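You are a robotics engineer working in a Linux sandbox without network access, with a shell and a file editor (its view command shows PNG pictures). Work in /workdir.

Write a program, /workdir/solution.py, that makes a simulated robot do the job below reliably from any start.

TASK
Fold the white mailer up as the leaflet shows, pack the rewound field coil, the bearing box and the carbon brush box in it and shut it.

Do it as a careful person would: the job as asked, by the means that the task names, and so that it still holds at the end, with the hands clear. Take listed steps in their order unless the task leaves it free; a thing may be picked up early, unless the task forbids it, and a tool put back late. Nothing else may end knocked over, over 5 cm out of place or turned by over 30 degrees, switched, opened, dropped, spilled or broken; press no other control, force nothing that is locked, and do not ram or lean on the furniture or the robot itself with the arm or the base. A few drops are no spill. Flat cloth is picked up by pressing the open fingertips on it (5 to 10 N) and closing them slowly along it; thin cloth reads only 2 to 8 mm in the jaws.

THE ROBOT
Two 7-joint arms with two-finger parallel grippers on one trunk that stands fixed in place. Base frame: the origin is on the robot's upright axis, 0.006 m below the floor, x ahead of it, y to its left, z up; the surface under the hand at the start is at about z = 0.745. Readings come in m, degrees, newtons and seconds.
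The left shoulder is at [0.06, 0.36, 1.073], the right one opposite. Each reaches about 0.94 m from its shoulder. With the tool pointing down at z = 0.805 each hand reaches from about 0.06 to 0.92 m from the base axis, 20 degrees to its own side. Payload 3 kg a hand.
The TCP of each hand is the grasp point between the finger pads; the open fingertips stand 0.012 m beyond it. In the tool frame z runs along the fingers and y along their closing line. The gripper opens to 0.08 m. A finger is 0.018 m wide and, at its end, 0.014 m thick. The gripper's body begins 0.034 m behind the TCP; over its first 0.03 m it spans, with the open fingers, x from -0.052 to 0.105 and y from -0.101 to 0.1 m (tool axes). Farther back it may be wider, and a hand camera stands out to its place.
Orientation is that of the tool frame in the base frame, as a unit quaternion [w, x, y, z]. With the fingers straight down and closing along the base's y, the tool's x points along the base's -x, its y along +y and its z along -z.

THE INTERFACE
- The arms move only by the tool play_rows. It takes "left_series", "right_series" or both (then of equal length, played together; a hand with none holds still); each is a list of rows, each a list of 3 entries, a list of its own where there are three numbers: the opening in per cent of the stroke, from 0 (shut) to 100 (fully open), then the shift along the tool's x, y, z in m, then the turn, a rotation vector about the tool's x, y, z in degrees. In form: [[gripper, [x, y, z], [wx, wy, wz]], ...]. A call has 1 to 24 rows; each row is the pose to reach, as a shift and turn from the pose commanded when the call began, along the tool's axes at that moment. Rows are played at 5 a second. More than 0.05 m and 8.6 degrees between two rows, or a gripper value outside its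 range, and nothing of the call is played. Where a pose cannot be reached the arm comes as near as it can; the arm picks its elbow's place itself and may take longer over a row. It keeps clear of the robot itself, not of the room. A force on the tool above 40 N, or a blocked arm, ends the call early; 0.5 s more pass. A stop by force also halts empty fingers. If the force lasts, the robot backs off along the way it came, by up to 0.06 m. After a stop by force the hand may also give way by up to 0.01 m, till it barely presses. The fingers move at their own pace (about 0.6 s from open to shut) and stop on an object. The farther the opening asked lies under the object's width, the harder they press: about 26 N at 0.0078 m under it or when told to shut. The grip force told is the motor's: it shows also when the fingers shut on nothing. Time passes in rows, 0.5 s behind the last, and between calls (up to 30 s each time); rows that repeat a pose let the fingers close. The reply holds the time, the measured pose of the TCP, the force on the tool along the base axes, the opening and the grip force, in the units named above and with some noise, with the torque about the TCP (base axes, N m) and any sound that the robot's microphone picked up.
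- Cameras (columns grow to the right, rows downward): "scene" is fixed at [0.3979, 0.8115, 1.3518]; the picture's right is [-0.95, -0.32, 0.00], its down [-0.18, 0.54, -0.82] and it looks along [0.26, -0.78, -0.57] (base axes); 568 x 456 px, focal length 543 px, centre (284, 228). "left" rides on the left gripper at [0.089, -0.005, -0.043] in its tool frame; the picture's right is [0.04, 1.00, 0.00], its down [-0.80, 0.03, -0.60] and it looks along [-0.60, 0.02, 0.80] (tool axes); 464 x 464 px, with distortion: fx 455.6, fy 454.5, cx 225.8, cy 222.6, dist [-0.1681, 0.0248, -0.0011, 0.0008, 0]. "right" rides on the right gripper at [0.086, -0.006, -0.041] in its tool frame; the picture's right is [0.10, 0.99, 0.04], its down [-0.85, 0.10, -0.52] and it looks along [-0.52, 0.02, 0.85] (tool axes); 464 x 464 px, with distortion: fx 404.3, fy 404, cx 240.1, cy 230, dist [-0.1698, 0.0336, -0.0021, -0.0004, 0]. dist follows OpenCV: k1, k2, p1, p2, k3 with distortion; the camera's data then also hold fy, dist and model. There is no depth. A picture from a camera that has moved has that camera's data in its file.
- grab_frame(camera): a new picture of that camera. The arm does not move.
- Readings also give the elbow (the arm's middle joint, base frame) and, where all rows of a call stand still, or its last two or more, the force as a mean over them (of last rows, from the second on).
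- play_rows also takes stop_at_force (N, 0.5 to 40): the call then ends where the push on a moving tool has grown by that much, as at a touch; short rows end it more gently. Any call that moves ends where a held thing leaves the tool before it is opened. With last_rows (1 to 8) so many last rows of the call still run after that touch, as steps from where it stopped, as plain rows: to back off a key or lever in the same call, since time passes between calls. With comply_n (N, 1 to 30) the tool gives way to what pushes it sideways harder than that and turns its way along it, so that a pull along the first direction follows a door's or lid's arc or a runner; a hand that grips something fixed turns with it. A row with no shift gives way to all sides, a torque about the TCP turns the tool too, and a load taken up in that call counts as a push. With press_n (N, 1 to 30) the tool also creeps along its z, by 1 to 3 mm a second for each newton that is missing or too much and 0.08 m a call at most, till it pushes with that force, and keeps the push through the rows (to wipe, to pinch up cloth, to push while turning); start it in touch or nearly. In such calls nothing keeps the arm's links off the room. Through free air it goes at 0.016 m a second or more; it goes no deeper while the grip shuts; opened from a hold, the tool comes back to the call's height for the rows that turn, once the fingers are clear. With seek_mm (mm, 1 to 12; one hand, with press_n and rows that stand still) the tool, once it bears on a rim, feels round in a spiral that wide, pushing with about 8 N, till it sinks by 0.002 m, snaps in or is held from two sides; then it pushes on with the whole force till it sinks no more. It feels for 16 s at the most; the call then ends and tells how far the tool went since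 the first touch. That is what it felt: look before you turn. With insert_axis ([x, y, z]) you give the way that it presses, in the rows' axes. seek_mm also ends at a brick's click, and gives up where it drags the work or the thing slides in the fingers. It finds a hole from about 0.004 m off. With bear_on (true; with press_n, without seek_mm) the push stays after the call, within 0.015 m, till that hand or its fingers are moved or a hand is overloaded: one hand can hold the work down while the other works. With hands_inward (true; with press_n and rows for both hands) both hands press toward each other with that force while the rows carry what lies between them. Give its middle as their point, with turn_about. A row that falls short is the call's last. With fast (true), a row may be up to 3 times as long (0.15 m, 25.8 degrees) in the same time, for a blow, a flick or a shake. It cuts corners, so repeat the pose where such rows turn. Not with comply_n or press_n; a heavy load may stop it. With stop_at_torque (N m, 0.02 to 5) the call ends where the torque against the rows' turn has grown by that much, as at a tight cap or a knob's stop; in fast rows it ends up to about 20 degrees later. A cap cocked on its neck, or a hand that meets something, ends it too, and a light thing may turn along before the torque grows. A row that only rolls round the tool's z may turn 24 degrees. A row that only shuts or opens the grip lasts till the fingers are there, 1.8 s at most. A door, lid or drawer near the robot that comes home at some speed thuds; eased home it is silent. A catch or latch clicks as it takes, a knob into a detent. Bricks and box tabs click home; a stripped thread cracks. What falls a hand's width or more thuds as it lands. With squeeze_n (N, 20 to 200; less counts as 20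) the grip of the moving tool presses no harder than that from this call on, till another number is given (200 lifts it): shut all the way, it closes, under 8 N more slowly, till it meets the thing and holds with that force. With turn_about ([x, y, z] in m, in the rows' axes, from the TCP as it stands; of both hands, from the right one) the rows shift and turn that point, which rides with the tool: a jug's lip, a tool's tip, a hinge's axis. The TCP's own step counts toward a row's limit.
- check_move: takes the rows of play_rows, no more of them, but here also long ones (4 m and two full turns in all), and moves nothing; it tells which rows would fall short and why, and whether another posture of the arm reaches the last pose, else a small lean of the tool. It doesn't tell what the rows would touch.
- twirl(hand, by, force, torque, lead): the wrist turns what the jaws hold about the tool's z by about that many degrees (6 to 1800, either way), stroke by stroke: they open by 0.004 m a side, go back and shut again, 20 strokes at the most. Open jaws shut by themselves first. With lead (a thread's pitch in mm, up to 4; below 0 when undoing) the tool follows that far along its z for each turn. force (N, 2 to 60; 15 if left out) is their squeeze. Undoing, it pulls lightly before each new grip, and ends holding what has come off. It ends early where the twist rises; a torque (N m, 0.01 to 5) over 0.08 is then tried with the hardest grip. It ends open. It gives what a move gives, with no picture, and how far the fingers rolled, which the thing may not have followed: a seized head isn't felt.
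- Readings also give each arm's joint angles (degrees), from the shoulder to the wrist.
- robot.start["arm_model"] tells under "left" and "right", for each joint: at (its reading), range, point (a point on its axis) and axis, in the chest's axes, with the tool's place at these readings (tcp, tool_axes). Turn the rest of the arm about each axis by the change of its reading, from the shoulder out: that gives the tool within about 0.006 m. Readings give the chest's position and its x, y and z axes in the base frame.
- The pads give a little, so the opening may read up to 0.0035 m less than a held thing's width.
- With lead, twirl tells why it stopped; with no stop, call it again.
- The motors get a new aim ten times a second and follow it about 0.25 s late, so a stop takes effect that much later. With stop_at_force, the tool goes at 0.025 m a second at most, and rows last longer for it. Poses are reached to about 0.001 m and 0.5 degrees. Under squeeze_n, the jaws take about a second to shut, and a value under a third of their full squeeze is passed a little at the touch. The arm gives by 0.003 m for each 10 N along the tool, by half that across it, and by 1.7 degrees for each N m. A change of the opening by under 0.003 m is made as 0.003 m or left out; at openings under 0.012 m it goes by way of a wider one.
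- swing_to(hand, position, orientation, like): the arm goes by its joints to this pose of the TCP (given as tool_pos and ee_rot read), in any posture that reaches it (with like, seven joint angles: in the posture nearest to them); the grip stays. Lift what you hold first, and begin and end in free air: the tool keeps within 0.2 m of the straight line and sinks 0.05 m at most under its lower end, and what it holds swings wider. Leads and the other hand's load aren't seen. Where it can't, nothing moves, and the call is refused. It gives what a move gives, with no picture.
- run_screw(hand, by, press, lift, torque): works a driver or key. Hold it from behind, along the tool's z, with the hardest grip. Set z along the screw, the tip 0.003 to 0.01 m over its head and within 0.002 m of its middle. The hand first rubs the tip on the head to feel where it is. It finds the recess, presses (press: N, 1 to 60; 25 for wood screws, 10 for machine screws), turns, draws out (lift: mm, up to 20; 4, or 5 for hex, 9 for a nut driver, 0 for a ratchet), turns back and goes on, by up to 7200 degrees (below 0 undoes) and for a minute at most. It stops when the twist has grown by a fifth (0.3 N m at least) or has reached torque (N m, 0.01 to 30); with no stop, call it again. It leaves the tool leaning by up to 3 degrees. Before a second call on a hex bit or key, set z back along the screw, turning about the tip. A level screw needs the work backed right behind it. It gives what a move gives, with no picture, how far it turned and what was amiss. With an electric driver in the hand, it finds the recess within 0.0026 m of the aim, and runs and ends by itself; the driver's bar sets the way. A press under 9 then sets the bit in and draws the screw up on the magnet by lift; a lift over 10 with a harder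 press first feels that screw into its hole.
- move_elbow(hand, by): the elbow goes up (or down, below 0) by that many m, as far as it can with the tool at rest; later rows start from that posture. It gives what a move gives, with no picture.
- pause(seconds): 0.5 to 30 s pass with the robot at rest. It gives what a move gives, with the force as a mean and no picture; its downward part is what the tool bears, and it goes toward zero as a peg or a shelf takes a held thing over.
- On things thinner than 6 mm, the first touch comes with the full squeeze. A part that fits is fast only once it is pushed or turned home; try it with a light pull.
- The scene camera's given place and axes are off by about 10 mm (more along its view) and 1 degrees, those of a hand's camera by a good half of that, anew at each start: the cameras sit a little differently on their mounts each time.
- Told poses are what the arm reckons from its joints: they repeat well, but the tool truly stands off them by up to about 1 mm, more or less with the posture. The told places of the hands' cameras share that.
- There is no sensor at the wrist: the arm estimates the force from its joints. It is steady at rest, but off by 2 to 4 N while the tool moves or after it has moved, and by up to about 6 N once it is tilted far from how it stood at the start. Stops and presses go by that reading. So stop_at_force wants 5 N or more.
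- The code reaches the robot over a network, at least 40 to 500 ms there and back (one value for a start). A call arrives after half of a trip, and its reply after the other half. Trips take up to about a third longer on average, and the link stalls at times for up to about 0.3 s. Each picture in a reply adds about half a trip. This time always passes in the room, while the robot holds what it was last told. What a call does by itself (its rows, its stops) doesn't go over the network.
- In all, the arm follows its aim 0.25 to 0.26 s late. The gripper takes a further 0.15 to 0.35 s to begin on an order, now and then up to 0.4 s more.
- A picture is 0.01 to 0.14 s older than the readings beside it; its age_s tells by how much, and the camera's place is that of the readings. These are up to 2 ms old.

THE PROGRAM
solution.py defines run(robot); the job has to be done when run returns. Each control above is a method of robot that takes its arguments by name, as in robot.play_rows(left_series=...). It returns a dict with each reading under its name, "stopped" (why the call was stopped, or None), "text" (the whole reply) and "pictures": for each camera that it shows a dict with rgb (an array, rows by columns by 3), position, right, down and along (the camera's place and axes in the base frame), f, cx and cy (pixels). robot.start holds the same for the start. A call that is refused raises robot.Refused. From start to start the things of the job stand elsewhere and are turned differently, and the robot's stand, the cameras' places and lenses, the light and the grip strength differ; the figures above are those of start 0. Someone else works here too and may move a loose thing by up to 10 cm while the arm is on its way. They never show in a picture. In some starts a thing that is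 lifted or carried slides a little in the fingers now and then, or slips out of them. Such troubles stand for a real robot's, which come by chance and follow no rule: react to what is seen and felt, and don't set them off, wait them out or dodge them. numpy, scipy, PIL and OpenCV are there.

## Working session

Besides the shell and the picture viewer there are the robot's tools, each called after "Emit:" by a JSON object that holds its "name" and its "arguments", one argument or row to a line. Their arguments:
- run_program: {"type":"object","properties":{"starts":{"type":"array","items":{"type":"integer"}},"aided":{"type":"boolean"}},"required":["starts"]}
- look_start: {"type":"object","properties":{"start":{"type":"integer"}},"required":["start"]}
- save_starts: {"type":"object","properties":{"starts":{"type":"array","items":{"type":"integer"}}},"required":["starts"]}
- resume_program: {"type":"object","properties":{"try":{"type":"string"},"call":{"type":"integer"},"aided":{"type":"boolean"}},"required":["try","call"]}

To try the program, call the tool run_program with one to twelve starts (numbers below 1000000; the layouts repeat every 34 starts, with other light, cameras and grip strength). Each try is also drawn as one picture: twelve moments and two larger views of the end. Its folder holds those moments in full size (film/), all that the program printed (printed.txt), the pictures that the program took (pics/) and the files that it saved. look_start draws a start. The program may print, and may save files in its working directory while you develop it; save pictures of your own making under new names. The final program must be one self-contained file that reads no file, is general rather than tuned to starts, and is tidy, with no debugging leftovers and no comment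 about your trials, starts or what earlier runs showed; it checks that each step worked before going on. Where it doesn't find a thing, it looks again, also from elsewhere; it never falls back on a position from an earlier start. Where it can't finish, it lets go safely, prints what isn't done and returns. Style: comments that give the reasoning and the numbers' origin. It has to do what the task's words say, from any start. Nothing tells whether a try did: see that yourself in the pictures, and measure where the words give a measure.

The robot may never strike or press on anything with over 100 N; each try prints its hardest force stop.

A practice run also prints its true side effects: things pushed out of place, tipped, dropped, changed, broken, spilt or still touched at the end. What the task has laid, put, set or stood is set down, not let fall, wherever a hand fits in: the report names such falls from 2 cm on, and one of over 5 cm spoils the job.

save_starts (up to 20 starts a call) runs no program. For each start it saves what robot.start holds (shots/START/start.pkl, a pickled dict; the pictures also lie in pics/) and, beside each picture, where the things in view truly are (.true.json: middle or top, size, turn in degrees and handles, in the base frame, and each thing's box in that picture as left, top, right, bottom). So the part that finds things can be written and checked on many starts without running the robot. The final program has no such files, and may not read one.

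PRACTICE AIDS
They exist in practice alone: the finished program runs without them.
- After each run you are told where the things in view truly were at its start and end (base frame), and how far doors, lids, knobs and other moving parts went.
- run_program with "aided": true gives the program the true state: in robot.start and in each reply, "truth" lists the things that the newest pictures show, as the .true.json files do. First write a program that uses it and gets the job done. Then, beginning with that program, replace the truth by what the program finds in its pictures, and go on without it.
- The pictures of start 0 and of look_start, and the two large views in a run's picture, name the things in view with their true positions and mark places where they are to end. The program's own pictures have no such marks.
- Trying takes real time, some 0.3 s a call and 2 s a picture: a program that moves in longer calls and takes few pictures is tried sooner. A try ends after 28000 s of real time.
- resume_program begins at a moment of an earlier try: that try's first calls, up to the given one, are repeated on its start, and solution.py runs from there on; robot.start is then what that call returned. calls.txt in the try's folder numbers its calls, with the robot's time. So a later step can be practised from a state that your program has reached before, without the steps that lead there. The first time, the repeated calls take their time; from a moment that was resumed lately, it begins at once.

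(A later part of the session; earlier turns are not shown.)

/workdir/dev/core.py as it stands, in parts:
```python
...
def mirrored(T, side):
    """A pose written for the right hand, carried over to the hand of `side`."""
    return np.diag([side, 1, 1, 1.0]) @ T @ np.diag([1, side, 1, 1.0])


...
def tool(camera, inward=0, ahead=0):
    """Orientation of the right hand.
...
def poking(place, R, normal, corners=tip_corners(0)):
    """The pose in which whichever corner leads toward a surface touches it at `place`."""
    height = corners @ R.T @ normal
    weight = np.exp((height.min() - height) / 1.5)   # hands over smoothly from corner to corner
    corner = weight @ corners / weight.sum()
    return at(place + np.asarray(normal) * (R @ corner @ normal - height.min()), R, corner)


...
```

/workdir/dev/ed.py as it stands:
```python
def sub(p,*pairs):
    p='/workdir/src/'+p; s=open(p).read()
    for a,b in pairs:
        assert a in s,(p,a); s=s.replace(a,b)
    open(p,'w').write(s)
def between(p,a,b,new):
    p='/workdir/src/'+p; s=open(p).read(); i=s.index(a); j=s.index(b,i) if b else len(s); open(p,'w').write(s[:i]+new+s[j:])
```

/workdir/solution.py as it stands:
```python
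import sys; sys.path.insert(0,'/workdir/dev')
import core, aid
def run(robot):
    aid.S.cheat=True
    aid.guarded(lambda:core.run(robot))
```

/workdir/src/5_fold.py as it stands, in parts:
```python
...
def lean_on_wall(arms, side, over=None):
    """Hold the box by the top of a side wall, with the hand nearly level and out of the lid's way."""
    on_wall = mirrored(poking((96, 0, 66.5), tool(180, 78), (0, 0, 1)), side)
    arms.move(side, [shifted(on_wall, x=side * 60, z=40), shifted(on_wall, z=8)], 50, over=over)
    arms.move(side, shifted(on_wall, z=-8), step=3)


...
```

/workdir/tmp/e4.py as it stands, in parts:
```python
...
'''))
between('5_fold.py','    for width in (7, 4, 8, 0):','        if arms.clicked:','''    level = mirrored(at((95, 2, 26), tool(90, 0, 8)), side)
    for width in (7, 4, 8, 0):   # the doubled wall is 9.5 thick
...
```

```bash
cd /workdir && python3 - <<'E'
import sys; sys.path.insert(0,'dev')
from ed import sub
sub('5_fold.py',('''    """Hold the box by the top of a side wall, with the hand nearly level and out of the lid's way."""
    on_wall = mirrored(poking((96, 0, 66.5), tool(180, 78), (0, 0, 1)), side)''','''    """Hold the box by the top of a side wall (x = 90 to 99.5).  The hand is nearly level, so that
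    the fingertips do not overhang the way of the wing (x = 88.5)."""
    on_wall = mirrored(poking((97, 0, 66.5), tool(180, 84), (0, 0, 1)), side)'''))
E
./res 106_start90 310 15 15
```

```text
(no output)
```

Emit:
{"name": "resume_program", "arguments": {
  "try": "106_start90",
  "call": 310,
  "aided": true
}}

```text
start 90: the program ran to its end; ended at 784 s after 44 calls; force stops 0; side effects: none; picture: runs/107_start90/film.png
truly, at the start (base frame, m): white mailer middle [0.492, 0.17, 0.733], turned -69.0 degrees; rewound field coil middle [0.451, -0.122, 0.739], turned -60.0 degrees; white mailer inside top [0.496, 0.171, 0.734], turned -69.0 degrees; bearing box middle [0.737, -0.124, 0.739], turned -69.0 degrees; carbon brush box middle [0.484, 0.518, 0.74], turned 111.0 degrees; white mailer left back ear middle [0.534, 0.317, 0.733], turned to -0.0 degrees (shut 90.0, open 0.0); white mailer left outer wall middle [0.445, 0.291, 0.733], turned to 0.0 degrees (shut 90.0, open 0.0); white mailer left wall top middle [0.433, 0.324, 0.733], turned to -0.0 degrees (shut 90.0, open 0.0); white mailer left inner wall middle [0.42, 0.356, 0.733], turned to -0.0 degrees (shut 90.0, open 0.0); white mailer left lid wing middle [0.625, 0.339, 0.733], turned to -0.0 degrees (shut 90.0, open 0.0); white mailer back wall middle [0.579, 0.203, 0.733], turned to 0.0 degrees (shut 90.0, open 0.0); white mailer lid middle [0.664, 0.236, 0.733], turned to -0.0 degrees (shut 90.0, open 0.0); white mailer left front ear middle [0.362, 0.251, 0.733], turned to -0.0 degrees (shut 90.0, open 0.0); white mailer right inner wall middle [0.563, -0.016, 0.733], turned to -0.0 degrees (shut 90.0, open 0.0); white mailer front wall middle [0.405, 0.137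, 0.733], turned to -0.0 degrees (shut 90.0, open 0.0); white mailer tuck flap middle [0.746, 0.267, 0.733], turned to 0.0 degrees (shut 90.0, open 0.0)
truly, at the end (base frame, m): white mailer right wall top middle [0.504, -0.092, 0.796], turned to 89.3 degrees (shut 90.0, open 0.0); white mailer left wall top middle [0.487, 0.098, 0.796], turned to 89.2 degrees (shut 90.0, open 0.0); white mailer right lid wing middle [0.503, -0.083, 0.77], turned to 91.1 degrees (shut 90.0, open 0.0); white mailer left lid wing middle [0.488, 0.088, 0.77], turned to 93.2 degrees (shut 90.0, open 0.0); white mailer right outer wall middle [0.504, -0.095, 0.764], turned to 89.6 degrees (shut 90.0, open 0.0); white mailer left outer wall middle [0.487, 0.101, 0.764], turned to 89.6 degrees (shut 90.0, open 0.0); white mailer right inner wall middle [0.503, -0.088, 0.765], turned to 90.1 degrees (shut 90.0, open 0.0); white mailer left inner wall middle [0.487, 0.094, 0.765], turned to 90.1 degrees (shut 90.0, open 0.0); white mailer lid middle [0.496, 0.003, 0.793], turned to 91.0 degrees (shut 90.0, open 0.0); white mailer front wall middle [0.434, -0.002, 0.764], turned to 89.2 degrees (shut 90.0, open 0.0); white mailer tuck flap middle [0.437, -0.002, 0.763], turned to 88.6 degrees (shut 90.0, open 0.0); white mailer back wall middle [0.556, 0.008, 0.764], turned to 91.2 degrees (shut 90.0, open 0.0)
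truly, parts that move: white mailer left back ear turns from 90 (shut) to 0 (open) degrees: -0 at the start, -0 to 160.2 on the way, 89.6 at the end; white mailer left outer wall turns from 90 (shut) to 0 (open) degrees: 0 at the start, -2 to 90.4 on the way, 89.6 at the end; white mailer left wall top turns from 90 (shut) to 0 (open) degrees: -0 at the start, -0.1 to 99.4 on the way, 89.2 at the end; white mailer left inner wall turns from 90 (shut) to 0 (open) degrees: -0 at the start, -0 to 110.1 on the way, 90.1 at the end; white mailer left lid wing turns from 90 (shut) to 0 (open) degrees: -0 at the start, -0 to 172 on the way, 93.2 at the end; white mailer back wall turns from 90 (shut) to 0 (open) degrees: 0 at the start, 0 to 91.2 on the way, 91.2 at the end; white mailer lid turns from 90 (shut) to 0 (open) degrees: -0 at the start, -0.5 to 91 on the way, 91 at the end; white mailer left front ear turns from 90 (shut) to 0 (open) degrees: -0 at the start, -0.3 to 161.4 on the way, 89.5 at the end
```

```bash
cd /workdir && tail -14 runs/107_start90/out.txt | cut -c1-200; ./build; cp dev/core.py solution.py; cp dev/core.py dev/solution_108.py; cat src/1_base.py
```

```text
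338 let_wing_go:44 R[56,60,137 F1,1,-2 g30.4] box 2,2,-1/0,0,0 rw=159
339 let_wing_go:45 R[56,48,137 F2,3,0 g50.5] rw=135
340 let_wing_go:46 R[135,46,138 F0,3,0 g50.2] rw=103
342 square_wing:54 R[140,16,132 F0,4,1 g80.0] box 2,2,-1/0,0,1 rw=91 L=2
343 lean_on_wall:77 R[96,0,84 F0,2,0 g49.9] 
344 lean_on_wall:78 R[95,2,74 F1,2,18 g49.9] 
   ! 345 {'stopped': 'stopped in row 6 (left hand): the held thing left the tool; the commanded pose is now the measured one'}
346 tuck_in:22 L[1,-38,83 F1,-1,5 g32.9/2N] L=72 T=113
347 tuck_in:24 L[0,-61,91 F1,1,4 g32.5] L=77 T=100
348 shut_lid:38 L[0,-69,67 F0,3,4 g32.5] L=91 T=89
349 shut_lid:40 L[0,-70,127 F0,-1,5 g32.2] 
350 leave_wall:82 R[186,-1,97 F1,2,0 g49.9] 
352 views_from:86 L[-169,-30,297 F1,2,1 g80.0] R[168,-29,297 F-1,2,-1 g80.0] 
== 354 watch q0.87 1s moved 0,1,1d err 1.9,1.5,-0.8/-0.3 F=94(89) L=91 T=90 lw=90 rw=90
"""Fold the white roll-end mailer, pack the three motor spares in it and shut it.

Units are mm, degrees and newtons.  Two frames are used, both with z = 0 on the bench top:
the bench frame (x to the robot's right, y ahead) and the mailer frame (origin in the middle of
the mailer's floor, x along it, y toward the lid).  A `side` is +1 for right and -1 for left and
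names a hand as well as the half of the mailer on which that hand works.
"""
import re
from contextlib import suppress
from functools import partial

import cv2
import numpy as np
from scipy import ndimage
from scipy.optimize import least_squares
from scipy.spatial.transform import Rotation

LEFT, RIGHT = SIDES = (-1, 1)
NAME = {LEFT: "left", RIGHT: "right"}
TIP = 12.0        # the fingertips stand this far beyond the TCP
OPEN = 80.0       # the jaws' stroke
STIFFNESS = 2.6   # N for each mm that a fingertip is commanded into something rigid


class Setback(Exception):
    """A step did not come out as planned."""


class Obstructed(Setback):
    """A finger found no room beside the thing that it was to take."""


# ---------------------------------------------------------------- geometry

def turn(axis, degrees):
    axis = np.eye(3)["xyz".index(axis)] if isinstance(axis, str) else np.asarray(axis, float)
    return cv2.Rodrigues(axis * np.radians(degrees))[0]


def turn_vector(R):
    return np.degrees(Rotation.from_matrix(R).as_rotvec())


def pose(p=(0, 0, 0), R=np.eye(3)):
    T = np.eye(4)
    T[:3, :3], T[:3, 3] = R, p
    return T


def flat_pose(x, y, yaw):
    return pose((x, y, 0), turn("z", yaw))


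def yaw_of(T):
    return turn_vector(T[:3, :3])[2]


def inverse(T):
    return pose(-T[:3, :3].T @ T[:3, 3], T[:3, :3].T)


def apply(T, points):
    return np.asarray(points, float) @ T[:3, :3].T + T[:3, 3]


def about(point, axis, degrees):
    """The turn about a line through a point."""
    R = turn(axis, degrees)
    return pose(point - R @ point, R)


def shifted(T, x=0, y=0, z=0):
    return pose((x, y, z)) @ T


def mirrored(T, side):
    """A pose written for the right hand, carried over to the hand of `side`."""
    return np.diag([side, 1, 1, 1.0]) @ T @ np.diag([1, side, 1, 1.0])


def cos_sin(degrees):
    return np.array([np.cos(np.radians(degrees)), np.sin(np.radians(degrees))])


def wrapped(degrees, period=360):
    return (degrees + period / 2) % period - period / 2


def fractions(count):
    return np.arange(1, count + 1) / count


def tool(camera, inward=0, ahead=0):
    """Orientation of the right hand.

    With the fingers down, its camera points outward (camera = 0), to the robot (90) or inward
    (180).  Then the fingers are swung inward, and then ahead, by so many degrees.
    """
    return turn("x", ahead) @ turn("y", inward) @ turn("z", -camera) @ np.diag([1.0, -1, -1])


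def at(place, R, point=(0, 0, TIP)):
    """The pose with orientation R that brings a point of the tool to a place."""
    return pose(np.asarray(place, float) - R @ point, R)


def tip_corners(width):
    """Outer corners of the fingertips: a finger is 18 wide and 14 thick."""
    return np.array([[x, y, TIP] for x in (-9, 9) for y in (-14 - width / 2, 14 + width / 2)])


def resting(place, R, normal=(0, 0, 1), corners=tip_corners(0)):
    """The pose in which the corners' middle is over `place` and the lowest of them on its plane."""
    middle = corners.mean(0)
    return at(place - np.asarray(normal) * ((corners - middle) @ R.T @ normal).min(), R, middle)


def poking(place, R, normal, corners=tip_corners(0)):
    """The pose in which whichever corner leads toward a surface touches it at `place`."""
    height = corners @ R.T @ normal
    weight = np.exp((height.min() - height) / 1.5)   # hands over smoothly from corner to corner
    corner = weight @ corners / weight.sum()
    return at(place + np.asarray(normal) * (R @ corner @ normal - height.min()), R, corner)


def blend(A, B, t):
    """A pose between two (base frame).  Lean and twist are blended apart, so that the camera never
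    turns through "away from the robot", where the last joint's range ends."""
    upright = np.diag([-1.0, 1, -1])

    def lean_and_twist(R):
        axis = np.array([R[1, 2], -R[0, 2], 0])
        sine = np.linalg.norm(axis)
        lean = axis / max(sine, 1e-12) * np.arctan2(sine, -R[2, 2])
        Q = cv2.Rodrigues(-lean)[0] @ R @ upright
        return np.array([lean[0], lean[1], np.degrees(np.arctan2(Q[1, 0], Q[0, 0]))])

    x, y, twist = (1 - t) * lean_and_twist(A[:3, :3]) + t * lean_and_twist(B[:3, :3])
    R = cv2.Rodrigues(np.array([x, y, 0]))[0] @ turn("z", twist) @ upright
    return pose((1 - t) * A[:3, 3] + t * B[:3, 3], R)


# ---------------------------------------------------------------- the mailer's die cut

CARD = 3.0   # thickness; the creases bend about the card's middle


def die_cut():
    """panel: (parent, a point of its crease, the crease's axis, outline), as measured on the flat
    blank.  Every crease is at 0 degrees when flat and at 90 in the finished box."""
    def other_half(points):
        return [(-x, y) for x, y in points[::-1]]

    ear = [(94.7, 64.5), (148, 64.5), (151, 67.7), (151, 106.5), (126.5, 120), (94.7, 122)]
    wing = [(87, 126.5), (96, 128), (104, 132), (113, 139), (122, 148.5), (131, 161), (141, 176.6),
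            (141, 217.7), (87, 237)]
    tuck = [(83, 244), (83, 279), (81.3, 287.3), (76.6, 294.2), (69.7, 298.9), (61.4, 300.5)]
    panels = {}
    for name, parent, y, half in (("floor", None, 0, [(98, -61.5), (98, 61.5)]),
                                  ("front", "floor", -61.5, [(95, -124), (95, -61.5)]),
                                  ("back", "floor", 61.5, [(95, 61.5), (95, 124)]),
                                  ("lid", "back", 124, [(87, 124), (87, 244)]),
                                  ("tuck", "lid", 244, tuck)):
        panels[name] = (parent, (0, y, CARD / 2), (np.sign(y), 0, 0), np.array(half + other_half(half)))
    for side in SIDES:
        for name, parent, x, outline in (
                ("front ear", "front", 94.7, [(x, -y) for x, y in ear[::-1]]),
                ("back ear", "back", 94.7, ear),
                ("wing", "lid", 87, wing),
                ("outer", "floor", 98, [(98, -63), (161.5, -63), (161.5, 63), (98, 63)]),
                ("top", ("outer", side), 161.5, [(161.5, -59), (168.3, -59), (168.3, 59), (161.5, 59)]),
                ("inner", ("top", side), 168.3, [(168.3, -59), (228.5, -55.8), (228.5, 55.8), (168.3, 59)])):
            outline = outline if side == RIGHT else other_half(outline)
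            panels[name, side] = (parent, (side * x, 0, CARD / 2), (0, -side, 0), np.array(outline))
    return panels


def outward_normals(outline):
    sides = np.roll(outline, -1, axis=0) - outline
    return sides[:, ::-1] * (1, -1) / np.linalg.norm(sides, axis=1, keepdims=True)


def outline_points():
    """Every 8 mm round each flat panel: the panel's number, a point, the way along and the way out."""
    rows = []
    for number, (_, _, _, outline) in enumerate(PANELS.values()):
        for a, b, (x, y) in zip(outline, np.roll(outline, -1, axis=0), outward_normals(outline)):
            count = round(np.linalg.norm(b - a) / 8)
            rows += [(number, (*(a + (b - a) * (i + 0.5) / count), CARD / 2), (-y, x, 0), (x, y, 0))
                     for i in range(count)]
    return [np.array(column) for column in zip(*rows)]


PANELS = die_cut()
OUTLINE = outline_points()
FRONT_CREASE = np.array(PANELS["front"][1])
LID_CREASE = np.array([0, 61.5, 64.0])   # with the back wall upright
BLANK_MIDDLE = np.array([0, 58.0, 0])    # of the smallest circle (radius 258) round the flat blank


def over_floor(points):
    """Which points (mailer frame) are within the walls."""
    return (abs(points[..., :2]) < (90, 60)).all(-1)


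def panel_frames(angles):
    """For each panel, the motion from the flat blank to its place with these crease angles."""
    frames = {"floor": np.eye(4)}
    for name, (parent, point, axis, _) in PANELS.items():
        if parent:
            frames[name] = frames[parent] @ about(np.array(point), axis, angles.get(name, 0))
    return frames
```

```bash
cd /workdir && cat src/3_sight.py
```

```text
# ---------------------------------------------------------------- pictures

class View:
    """A hand camera's picture, as the logarithm of its colours, and the camera's told pose."""

    def __init__(self, side, picture, hand, width):
        self.side, self.lens = side, picture
        axes = np.array([picture[axis] for axis in ("right", "down", "along")]).T
        self.told = self.camera = pose(1000 * np.array(picture["position"]), axes)
        self.log = np.log(blurred(np.float32(picture["rgb"]), 0.7) + 10)
        # The hand's own fingers are blanked out, with 8 mm to spare for the camera's error.
        hidden = np.zeros(self.log.shape[:2], np.uint8)
        for sign in SIDES:
            finger = [(x, sign * (width / 2 + y), z) for x in (-17, 17) for y, z in
                      ((-8, TIP + 8), (22, TIP + 8), (-8, -20), (34, -20))]
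            cv2.fillConvexPoly(hidden, cv2.convexHull(np.int32(self.pixels(hand, finger))), 1)
        self.log[hidden > 0] = np.nan

    def correct(self, error):
        self.camera = self.told @ pose(error[:3], turn(error[3:], 1))

    def pixels(self, frame, points):
        local = apply(inverse(self.camera) @ frame, points)
        depth = np.maximum(local[..., 2], 1)
        x, y = local[..., 0] / depth, local[..., 1] / depth
        k1, k2, p1, p2, k3 = self.lens.get("dist", np.zeros(5))
        r = np.minimum(x * x + y * y, 1.2)   # far outside the picture the formula would fold back
        gain = 1 + k1 * r + k2 * r ** 2 + k3 * r ** 3 + 2 * p1 * np.clip(y, -1, 1) + 2 * p2 * np.clip(x, -1, 1)
        return np.stack([self.lens["f"] * (x * gain + p2 * r) + self.lens["cx"],
                         self.lens.get("fy", self.lens["f"]) * (y * gain + p1 * r) + self.lens["cy"]], -1)

    def at_pixels(self, pixels):
        """Log colours at a table of pixels; NaN where the picture shows nothing."""
        return cv2.remap(self.log, np.float32(pixels), None, cv2.INTER_LINEAR, borderValue=(np.nan,) * 3)

    def colours(self, frame, points):
        return self.at_pixels(self.pixels(frame, points))


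def grid(x0, x1, y0, y1, pitch, z=0):
    x, y = np.meshgrid(np.arange(x0, x1, pitch), np.arange(y0, y1, pitch))
    return np.stack([x, y, 0 * x + z], -1)


def median(values):
    """Median over the first axis of whatever was seen; NaN where nothing was."""
    return np.ma.median(np.ma.masked_invalid(values), axis=0).filled(np.nan)


# ---------------------------------------------------------------- fitting the mailer to pictures

# Wood lacks blue.  Taking off most of the red makes this measure nearly blind to shade.
PALENESS = np.float32([-0.7, 0, 1])
HIDDEN = 90   # the angle of a panel that is folded away, and so is not looked for


class Edges:
    """Points on those edges of the mailer that a view shows.  `free` ones stand against the
    background; the others are creases, or edges in front of more card."""

    def __init__(self, view, frame, angles):
        self.view = view
        frames = np.array(list(panel_frames(angles).values()))
        self.eye = apply(inverse(frame), view.camera[:3, 3])
        owner, flat, along, outward = OUTLINE
        turns = frames[owner, :3, :3]
        points = np.einsum("nij,nj->ni", turns, flat) + frames[owner, :3, 3]
        # The cut edges are brown, so the white ends with the face that is turned to the camera.
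        facing = np.sign(((self.eye - points) * turns[:, :, 2]).sum(1, keepdims=True)) * CARD / 2
        flat, points = flat + facing * (0, 0, 1), points + facing * turns[:, :, 2]
        across = np.cross(points - self.eye, np.einsum("nij,nj->ni", turns, along))
        across /= np.linalg.norm(across, axis=1, keepdims=True)
        across *= np.sign(np.einsum("ni,nij,nj->n", across, turns, outward))[:, None]
        within, beside, beyond = (self.depths(frames, points + d * across) for d in (-1.5, 3, 7))
        for depths in (within, beside):
            depths[owner, np.arange(len(owner))] = np.inf
        free = np.isinf(beyond.min(0))
        parallel = abs(np.einsum("ni,ni->n", frames[beyond.argmin(0), :3, 2], turns[:, :, 2])) > 0.9
        keep = ((within.min(0) > -2) & (beyond.min(0) > -15) & (np.isinf(beside.min(0)) == free)
                & ~(parallel & (beyond.min(0) < 20)))
        self.owner, self.flat, self.points, self.across = owner[keep], flat[keep], points[keep], across[keep]
        self.free = free[keep]
        self.pixels = view.pixels(frame, self.points)
        self.normals = view.pixels(frame, self.points + self.across) - self.pixels
        self.normals /= np.linalg.norm(self.normals, axis=1, keepdims=True) + 1e-9

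    def depths(self, frames, points):
        """How far behind each point its line of sight meets each panel; infinite if it misses."""
        depths = []
        for T, (_, _, _, outline) in zip(frames, PANELS.values()):
            eye, rays = apply(inverse(T), self.eye), (points - self.eye) @ T[:3, :3]
            t = (CARD / 2 - eye[2]) / (rays[:, 2] + 1e-9)
            normals = outward_normals(outline)
            hit = ((eye + t[:, None] * rays)[:, :2] @ normals.T < (outline * normals).sum(1) + 1).all(1)
            depths.append(np.where(hit & (t > 0), (t - 1) * np.linalg.norm(rays, axis=1), np.inf))
        return np.array(depths)

    def strengths(self, reach):
        """Offsets across the edges, in pixels, and how much of an edge each of them shows."""
        offsets = np.arange(-reach - 1.5, reach + 1.6, 0.5)
        colours = self.view.at_pixels(self.pixels[:, None] + offsets[:, None] * self.normals[:, None])
        drop = colours[:, :-6] - colours[:, 6:]
        # Against the bench, blue drops by 0.4 and more; card on card differs by about 0.15.
        outer = np.minimum(drop[..., 2] / 0.4, drop @ PALENESS / 0.12)
        return offsets[3:-3], np.where(self.free[:, None], np.maximum(outer, 0), abs(drop[..., 1]) / 0.15)


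def agreement(views, frame, angles, reach):
    """For each edge point in sight: from -1 if the pictures show no edge near it to 1 if they do."""
    best = np.concatenate([Edges(view, frame, angles).strengths(reach)[1].max(1) for view in views])
    return 2 * np.minimum(best[np.isfinite(best)], 1) - 1


def merit(views, frame, angles):
    """How much of the pictures this state of the mailer explains, beyond chance."""
    return sum(agreement(views, frame, angles, 3) - 0.2)


def search_mailer(views, frame, angles, xs, ys, yaws):
    """Of these shifts and turns of `frame`, the one that has most card just inside the mailer's
    outline and least just outside."""
    shifts = np.array([(x, y, 0) for x in xs for y in ys])
    band = 0.7 * (xs[1] - xs[0])
    scores = np.zeros((len(yaws), len(shifts)))
    for view in views:
        edges = Edges(view, frame, angles)
        steady = edges.free & (edges.points[:, 2] < 70)   # the open lid sways too much to go by
        points, across = edges.points[steady][::3], edges.across[steady][::3]
        for score, yaw in zip(scores, yaws):
            inside, outside = (view.colours(frame, shifts[:, None] + (points + d * across) @ turn("z", yaw).T)
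                               for d in (-band, band))
            score += np.nansum(np.clip((inside - outside) @ PALENESS, -0.3, 0.3), axis=1)
    yaw, shift = np.unravel_index(scores.argmax(), scores.shape)
    return frame @ flat_pose(*shifts[shift, :2], yaws[yaw])


def fit_mailer(views, frame, angles, reaches, creases=(), errors=None):
    """Draw the model's edges onto the nearest ones in the pictures, by shifting and turning the
    mailer, by bending `creases` and, if they are given, by changing the cameras' `errors`."""
    for reach in reaches:
        found = []
        for view in views:
            edges = Edges(view, frame, angles)
            offsets, strengths = edges.strengths(reach)
            strengths = np.nan_to_num(strengths) * (1 - 0.4 * (offsets / (reach + 2)) ** 2)
            found.append((edges, offsets[strengths.argmax(1)], np.minimum(strengths.max(1), 1)))

        def changed(p):
            bent = {name: angles.get(name, 0) + d for name, d in zip(creases, p[3:])}
            moved = errors and {side: errors[side] + d for side, d in zip(SIDES, p[-12:].reshape(2, 6))}
            return frame @ flat_pose(*p[:3]), {**angles, **bent}, moved

        def misfit(p):
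            new_frame, new_angles, new_errors = changed(p)
            frames = np.array(list(panel_frames(new_angles).values()))
            terms = [p / 30]
            for edges, offset, weight in found:
                if errors:
                    edges.view.correct(new_errors[edges.view.side])
                T = frames[edges.owner]
                pixels = edges.view.pixels(new_frame, np.einsum("nij,nj->ni", T[:, :3, :3], edges.flat) + T[:, :3, 3])
                miss = ((pixels - edges.pixels) * edges.normals).sum(1) - offset
                terms.append(weight * miss / np.sqrt(1 + (2 * miss / reach) ** 2))   # strays count little
            # The cameras are said to be off by about 5 mm and half a degree.
            return np.concatenate(terms + [3 * e / np.repeat((5, 0.5), 3) for e in (new_errors or {}).values()])

        best = least_squares(misfit, np.zeros(3 + len(creases) + 12 * bool(errors)), method="lm").x
        misfit(best)
        frame, angles, errors = changed(best)
    return frame, angles, errors


def read_mailer(views, frame, angles, guess, shifts):
    """The mailer's frame and angles.  Creases in `guess` may stand anyhow; other half folded ones
    may have swayed; flat and locked ones stay as they were."""
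    angles = angles | guess
    frame = search_mailer(views, frame, angles, shifts, shifts, shifts / 3)
    loose = [name for name in PANELS if 0 < angles[name] < 80 or guess.get(name, HIDDEN) != HIDDEN]
    for name in loose:
        trials = range(111, -1, -3) if name in guess else angles[name] + np.arange(-18, 19, 3)
        angles = max((angles | {name: angle} for angle in trials), key=partial(merit, views, frame))
    return fit_mailer(views, frame, angles, (6, 4, 3, 2), loose)[:2]


# ---------------------------------------------------------------- finding the goods

# name: (rows of weights on log red, green, blue and 1, each of which has to come out high; length;
# width).  The first row sets the thing off from wood and card.  The coil's second row rules out
# plain red; the yellow box's rules out copper, whose red exceeds its green by 0.45 and more.
GOODS = {"rewound field coil": ([(1, -0.9, -0.25, 0), (0, 2.5, -2.5, 0)], 50, 42),
         "bearing box": ([(-1, 0, 1, 0)], 45, 45),
         "carbon brush box": ([(-0.3, 1.8, -1, 0), (-10, 10, 0, 3.6)], 55, 34)}
GOODS_TOP = 16


def morph(image, how, size, shape=cv2.MORPH_ELLIPSE):
    return cv2.morphologyEx(np.float32(image), how, cv2.getStructuringElement(shape, (int(size) | 1,) * 2))


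def blurred(image, sigma):
    return cv2.GaussianBlur(image, (0, 0), sigma)


def by_print(points, colours, mm):
    """The bench may be as yellow as the brush box, but it lacks the two dark lines of print."""
    red, green, blue = np.moveaxis(np.float32(colours), -1, 0)
    yellow = (blurred(green - blue, 6 * mm) > 0.45) & (blurred(red - green, 6 * mm) < 0.42)
    red = np.nan_to_num(red)
    # Letters have edges in all directions, unlike the streaks of grain, shadows and cables.
    lettered = blurred(np.sqrt(abs(cv2.cornerMinEigenVal(red, int(7 * mm) | 1))), 7 * mm)
    light = blurred(red, 1.5 * mm)
    headings, fits = np.arange(0, 180, 5), []
    for heading in headings:   # correlate the top face, less its rim, with stripes 15.4 apart, as the lines are
        along, across, _ = np.moveaxis(abs(grid(-30, 31, -30, 31, 1 / mm) @ turn("z", heading)), -1, 0)
        face, stripes = (along < 26) & (across < 14), np.cos(2 * np.pi * across / 15.4)
        stripes = (stripes - stripes[face].mean()) / stripes[face].std()
        mean, square, product = (cv2.filter2D(image, -1, weight * face / face.sum())
                                 for image, weight in ((light, 1), (light ** 2, 1), (light, stripes)))
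        fits.append(product / np.sqrt(square - mean ** 2 + 0.05 ** 2))   # 0.05 is mere grain
    score = np.max(fits, axis=0)
    score *= lettered * (yellow & (score > 0.55) & (lettered > 0.032 * mm))   # a coarse map smooths the letters
    peaks = np.argwhere((score > 0) & (score == ndimage.maximum_filter(score, int(50 * mm))))
    return [(score[i, j], (*points[i, j, :2], headings[np.argmax([fit[i, j] for fit in fits])])) for i, j in peaks]


def by_colour(name, points, colours, mm, wood, faintest):
    """Blobs of this thing's colour and size."""
    rows, length, width = GOODS[name]
    *weights, constants = np.transpose(rows)
    likeness = np.fmax((colours @ weights + constants).min(-1), max(min(wood @ weights + constants), 0))
    likeness = morph(blurred(likeness, mm), cv2.MORPH_CLOSE, 26 * mm)      # fills print and tapes
    likeness -= morph(likeness, cv2.MORPH_OPEN, 70 * mm, cv2.MORPH_RECT)   # drops larger things
    core = morph(likeness, cv2.MORPH_OPEN, 22 * mm)                        # drops thinner ones
    found = []
    while core.max() > faintest:
        peak = np.unravel_index(core.argmax(), core.shape)
        labels = ndimage.label(morph(likeness > core[peak] / 2, cv2.MORPH_OPEN, 9 * mm) + (core >= core[peak]))[0]
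        blob = labels == labels[peak]
        (x, y), size, heading = cv2.minAreaRect(np.float32(points[blob][:, :2]))
        misfit = max(abs(max(size) - length - 3), abs(min(size) - width - 2))   # a side face shows too
        if misfit < 16:
            found.append((core[peak] * (1 - misfit / 20), (x, y, heading + 90 * (size[1] > size[0]))))
        core[morph(blob, cv2.MORPH_DILATE, 30 * mm) > 0] = 0
    return found


def spot(name, points, colours, wood, faintest=0.05):
    """Where in a map this thing may lie, likeliest first, as (x, y, heading of its length)."""
    mm = 1 / round(points[0, 1, 0] - points[0, 0, 0])
    finds = (by_print(points, colours, mm) if name == "carbon brush box" else [],
             by_colour(name, points, colours, mm, wood, faintest))
    return [np.array(place) for found in finds for _, place in sorted(found, reverse=True)]


# ---------------------------------------------------------------- looking

SHOULDER = (360, 60)   # the right one, in the bench frame
BENCH_MAP = grid(-700, 700, 200, 1000, 2)


def stretch(side, x, y):
    return np.hypot(x - side * SHOULDER[0], y - SHOULDER[1])


def nearer_hand(x):
    return RIGHT if x > 0 else LEFT


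class Eyes:
    """What the hand cameras have found out about the bench, the mailer and the goods."""

    def __init__(self, arms):
        self.arms = arms
        self.errors = {side: np.zeros(6) for side in SIDES}
        self.bench = BENCH   # till its true height has been felt
        self.mailer, self.angles = None, dict.fromkeys(PANELS, 0)
        self.white = self.wood = None
        self.places = {}

    def view(self, side):
        picture = self.arms.call("grab_frame", camera=NAME[side])["pictures"][NAME[side]]
        view = View(side, picture, self.arms.measured(side), self.arms.opening(side))
        view.correct(self.errors[side])
        return view

    def views_from(self, frame, poses):
        self.arms.frame = frame
        views = []
        for T in poses:
            self.arms.move_both({side: mirrored(T, side) for side in SIDES}, dict.fromkeys(SIDES, OPEN),
                                over=ABOVE_ALL, hold=1)
            views += [self.view(side) for side in SIDES]
            self.arms.unwind()
        return views

    def survey(self, x=250):
        """Three views from each hand, which together cover all of the bench that is within reach."""
        return self.views_from(self.bench, [pose((x, 380, 500), tool(camera, 0, -7)) for camera in (120, 85, 45)])

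    def colours(self, views, points):
        """The bench from above, with the card as white."""
        return median([view.colours(self.bench, points) - self.white[view.side] for view in views])

    def find_blank(self, views):
        rough = search_mailer(views, self.bench, {}, np.arange(-400, 401, 20), np.arange(340, 821, 20),
                              np.arange(0, 360, 6))
        self.mailer = fit_mailer(views, rough, {}, (16, 10, 6, 3))[0]

    def calibrate(self, views):
        """The flat blank serves as a target: it tells how the cameras really sit, and their colour casts."""
        self.mailer[2, 3] = self.bench[2, 3]
        self.mailer, _, self.errors = fit_mailer(views, self.mailer, {}, (16, 10, 6, 3, 2), (), self.errors)
        if not agreement(views, self.mailer, {}, 2).mean() > 0.2:
            raise Setback("the flat blank is not to be seen")
        self.white = {side: median(np.vstack([view.colours(self.mailer, grid(-220, 220, -50, 50, 10)).reshape(-1, 3)
                                              for view in views if view.side == side])) for side in SIDES}
        colours = self.colours(views, BENCH_MAP[::4, ::4])
        self.wood = median(colours[colours[..., 0] - colours[..., 2] > 0.2])

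    def bare_wood(self, views):
        """Where the map shows the bench's own hue, and a frame on its front edge, ahead of the robot."""
        hue, wood = np.diff(self.colours(views, BENCH_MAP)), np.diff(self.wood)
        bare = np.linalg.norm(hue - wood, axis=-1) < 0.55 * np.linalg.norm(wood)
        bare = morph(morph(bare, cv2.MORPH_CLOSE, 3), cv2.MORPH_OPEN, 7) > 0
        x, y, _ = BENCH_MAP[1:][bare[1:] & ~bare[:-1] & np.isfinite(hue[:-1, :, 0])].T
        slopes, offsets = np.linspace(-0.25, 0.25, 101), np.arange(200, 600, 6)
        votes = np.array([np.histogram(y - slope * x, offsets)[0] for slope in slopes])
        slope, offset = np.unravel_index(votes.argmax(), votes.shape)
        return bare, flat_pose(0, offsets[offset] + 3, np.degrees(np.arctan(slopes[slope])))

    def look_at(self, name, x, y):
        """Look down on a place from 350 mm; where the thing lies, if it is within 150 mm of there."""
        side = nearer_hand(x)
        self.arms.frame = self.bench
        # The camera looks 35 degrees ahead of the fingers; far out, the wrist cannot undo all of that.
        R = tool(90, 0, np.interp(stretch(side, x, y), (600, 750, 850), (-25, -5, 15)))
        self.arms.move_both({side: at((x, y, GOODS_TOP), R, (-110, 0, 245)), -side: mirrored(ASIDE, -side)},
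                            {side: OPEN}, over=ABOVE_ALL, hold=1)
        self.arms.unwind()
        points = grid(x - 180, x + 180, y - 180, y + 180, 1, GOODS_TOP)
        colours = self.colours([self.view(side)], points)
        shaded = over_floor(apply(inverse(self.mailer) @ self.bench, points)) & np.isfinite(colours[..., 1])
        if shaded.any():
            colours[shaded] -= np.median(colours[shaded, 1])   # as bright as if the floor had full light
        # From this near the goods stand out by 0.3 and more, grain and shadows by half of that.
        return next(iter(spot(name, points, colours, self.wood, 0.2)), None)

    def likely_places(self, name):
        yield from self.places.get(name, [])[:3]
        for x in (250, 400):
            points = BENCH_MAP + (0, 0, GOODS_TOP)
            yield from spot(name, points, self.colours(self.survey(x), points), self.wood)[:3]

    def find(self, name):
        for x, y, *_ in self.likely_places(name):
            place = self.look_at(name, x, y) if stretch(nearer_hand(x), x, y) < 900 else None
            if place is not None:
                self.places[name] = [place]
                return place
        raise Setback(f"the {name} is nowhere to be seen")

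    def watch(self, *guesses):
        """Look at the mailer from both ends, and update its place and angles.  A guess names the
        creases that the last step has bent, with their likely angles; the best one is taken."""
        for T in (pose((170, -30, 310), tool(20, 5)), pose((200, -90, 420), tool(40))):
            views = self.views_from(self.mailer, [T])
            for shifts in (np.arange(-16, 17, 4), np.arange(-130, 131, 10)):   # it may have been shoved
                fits = [read_mailer(views, self.mailer, self.angles, guess, shifts) for guess in guesses or [{}]]
                best = max(fits, key=lambda fit: merit(views, *fit))
                if agreement(views, *best, 2).mean() > 0.4:
                    self.mailer, self.angles = best
                    self.arms.frame = self.mailer
                    return
        raise Setback("the mailer does not look as it should")
```

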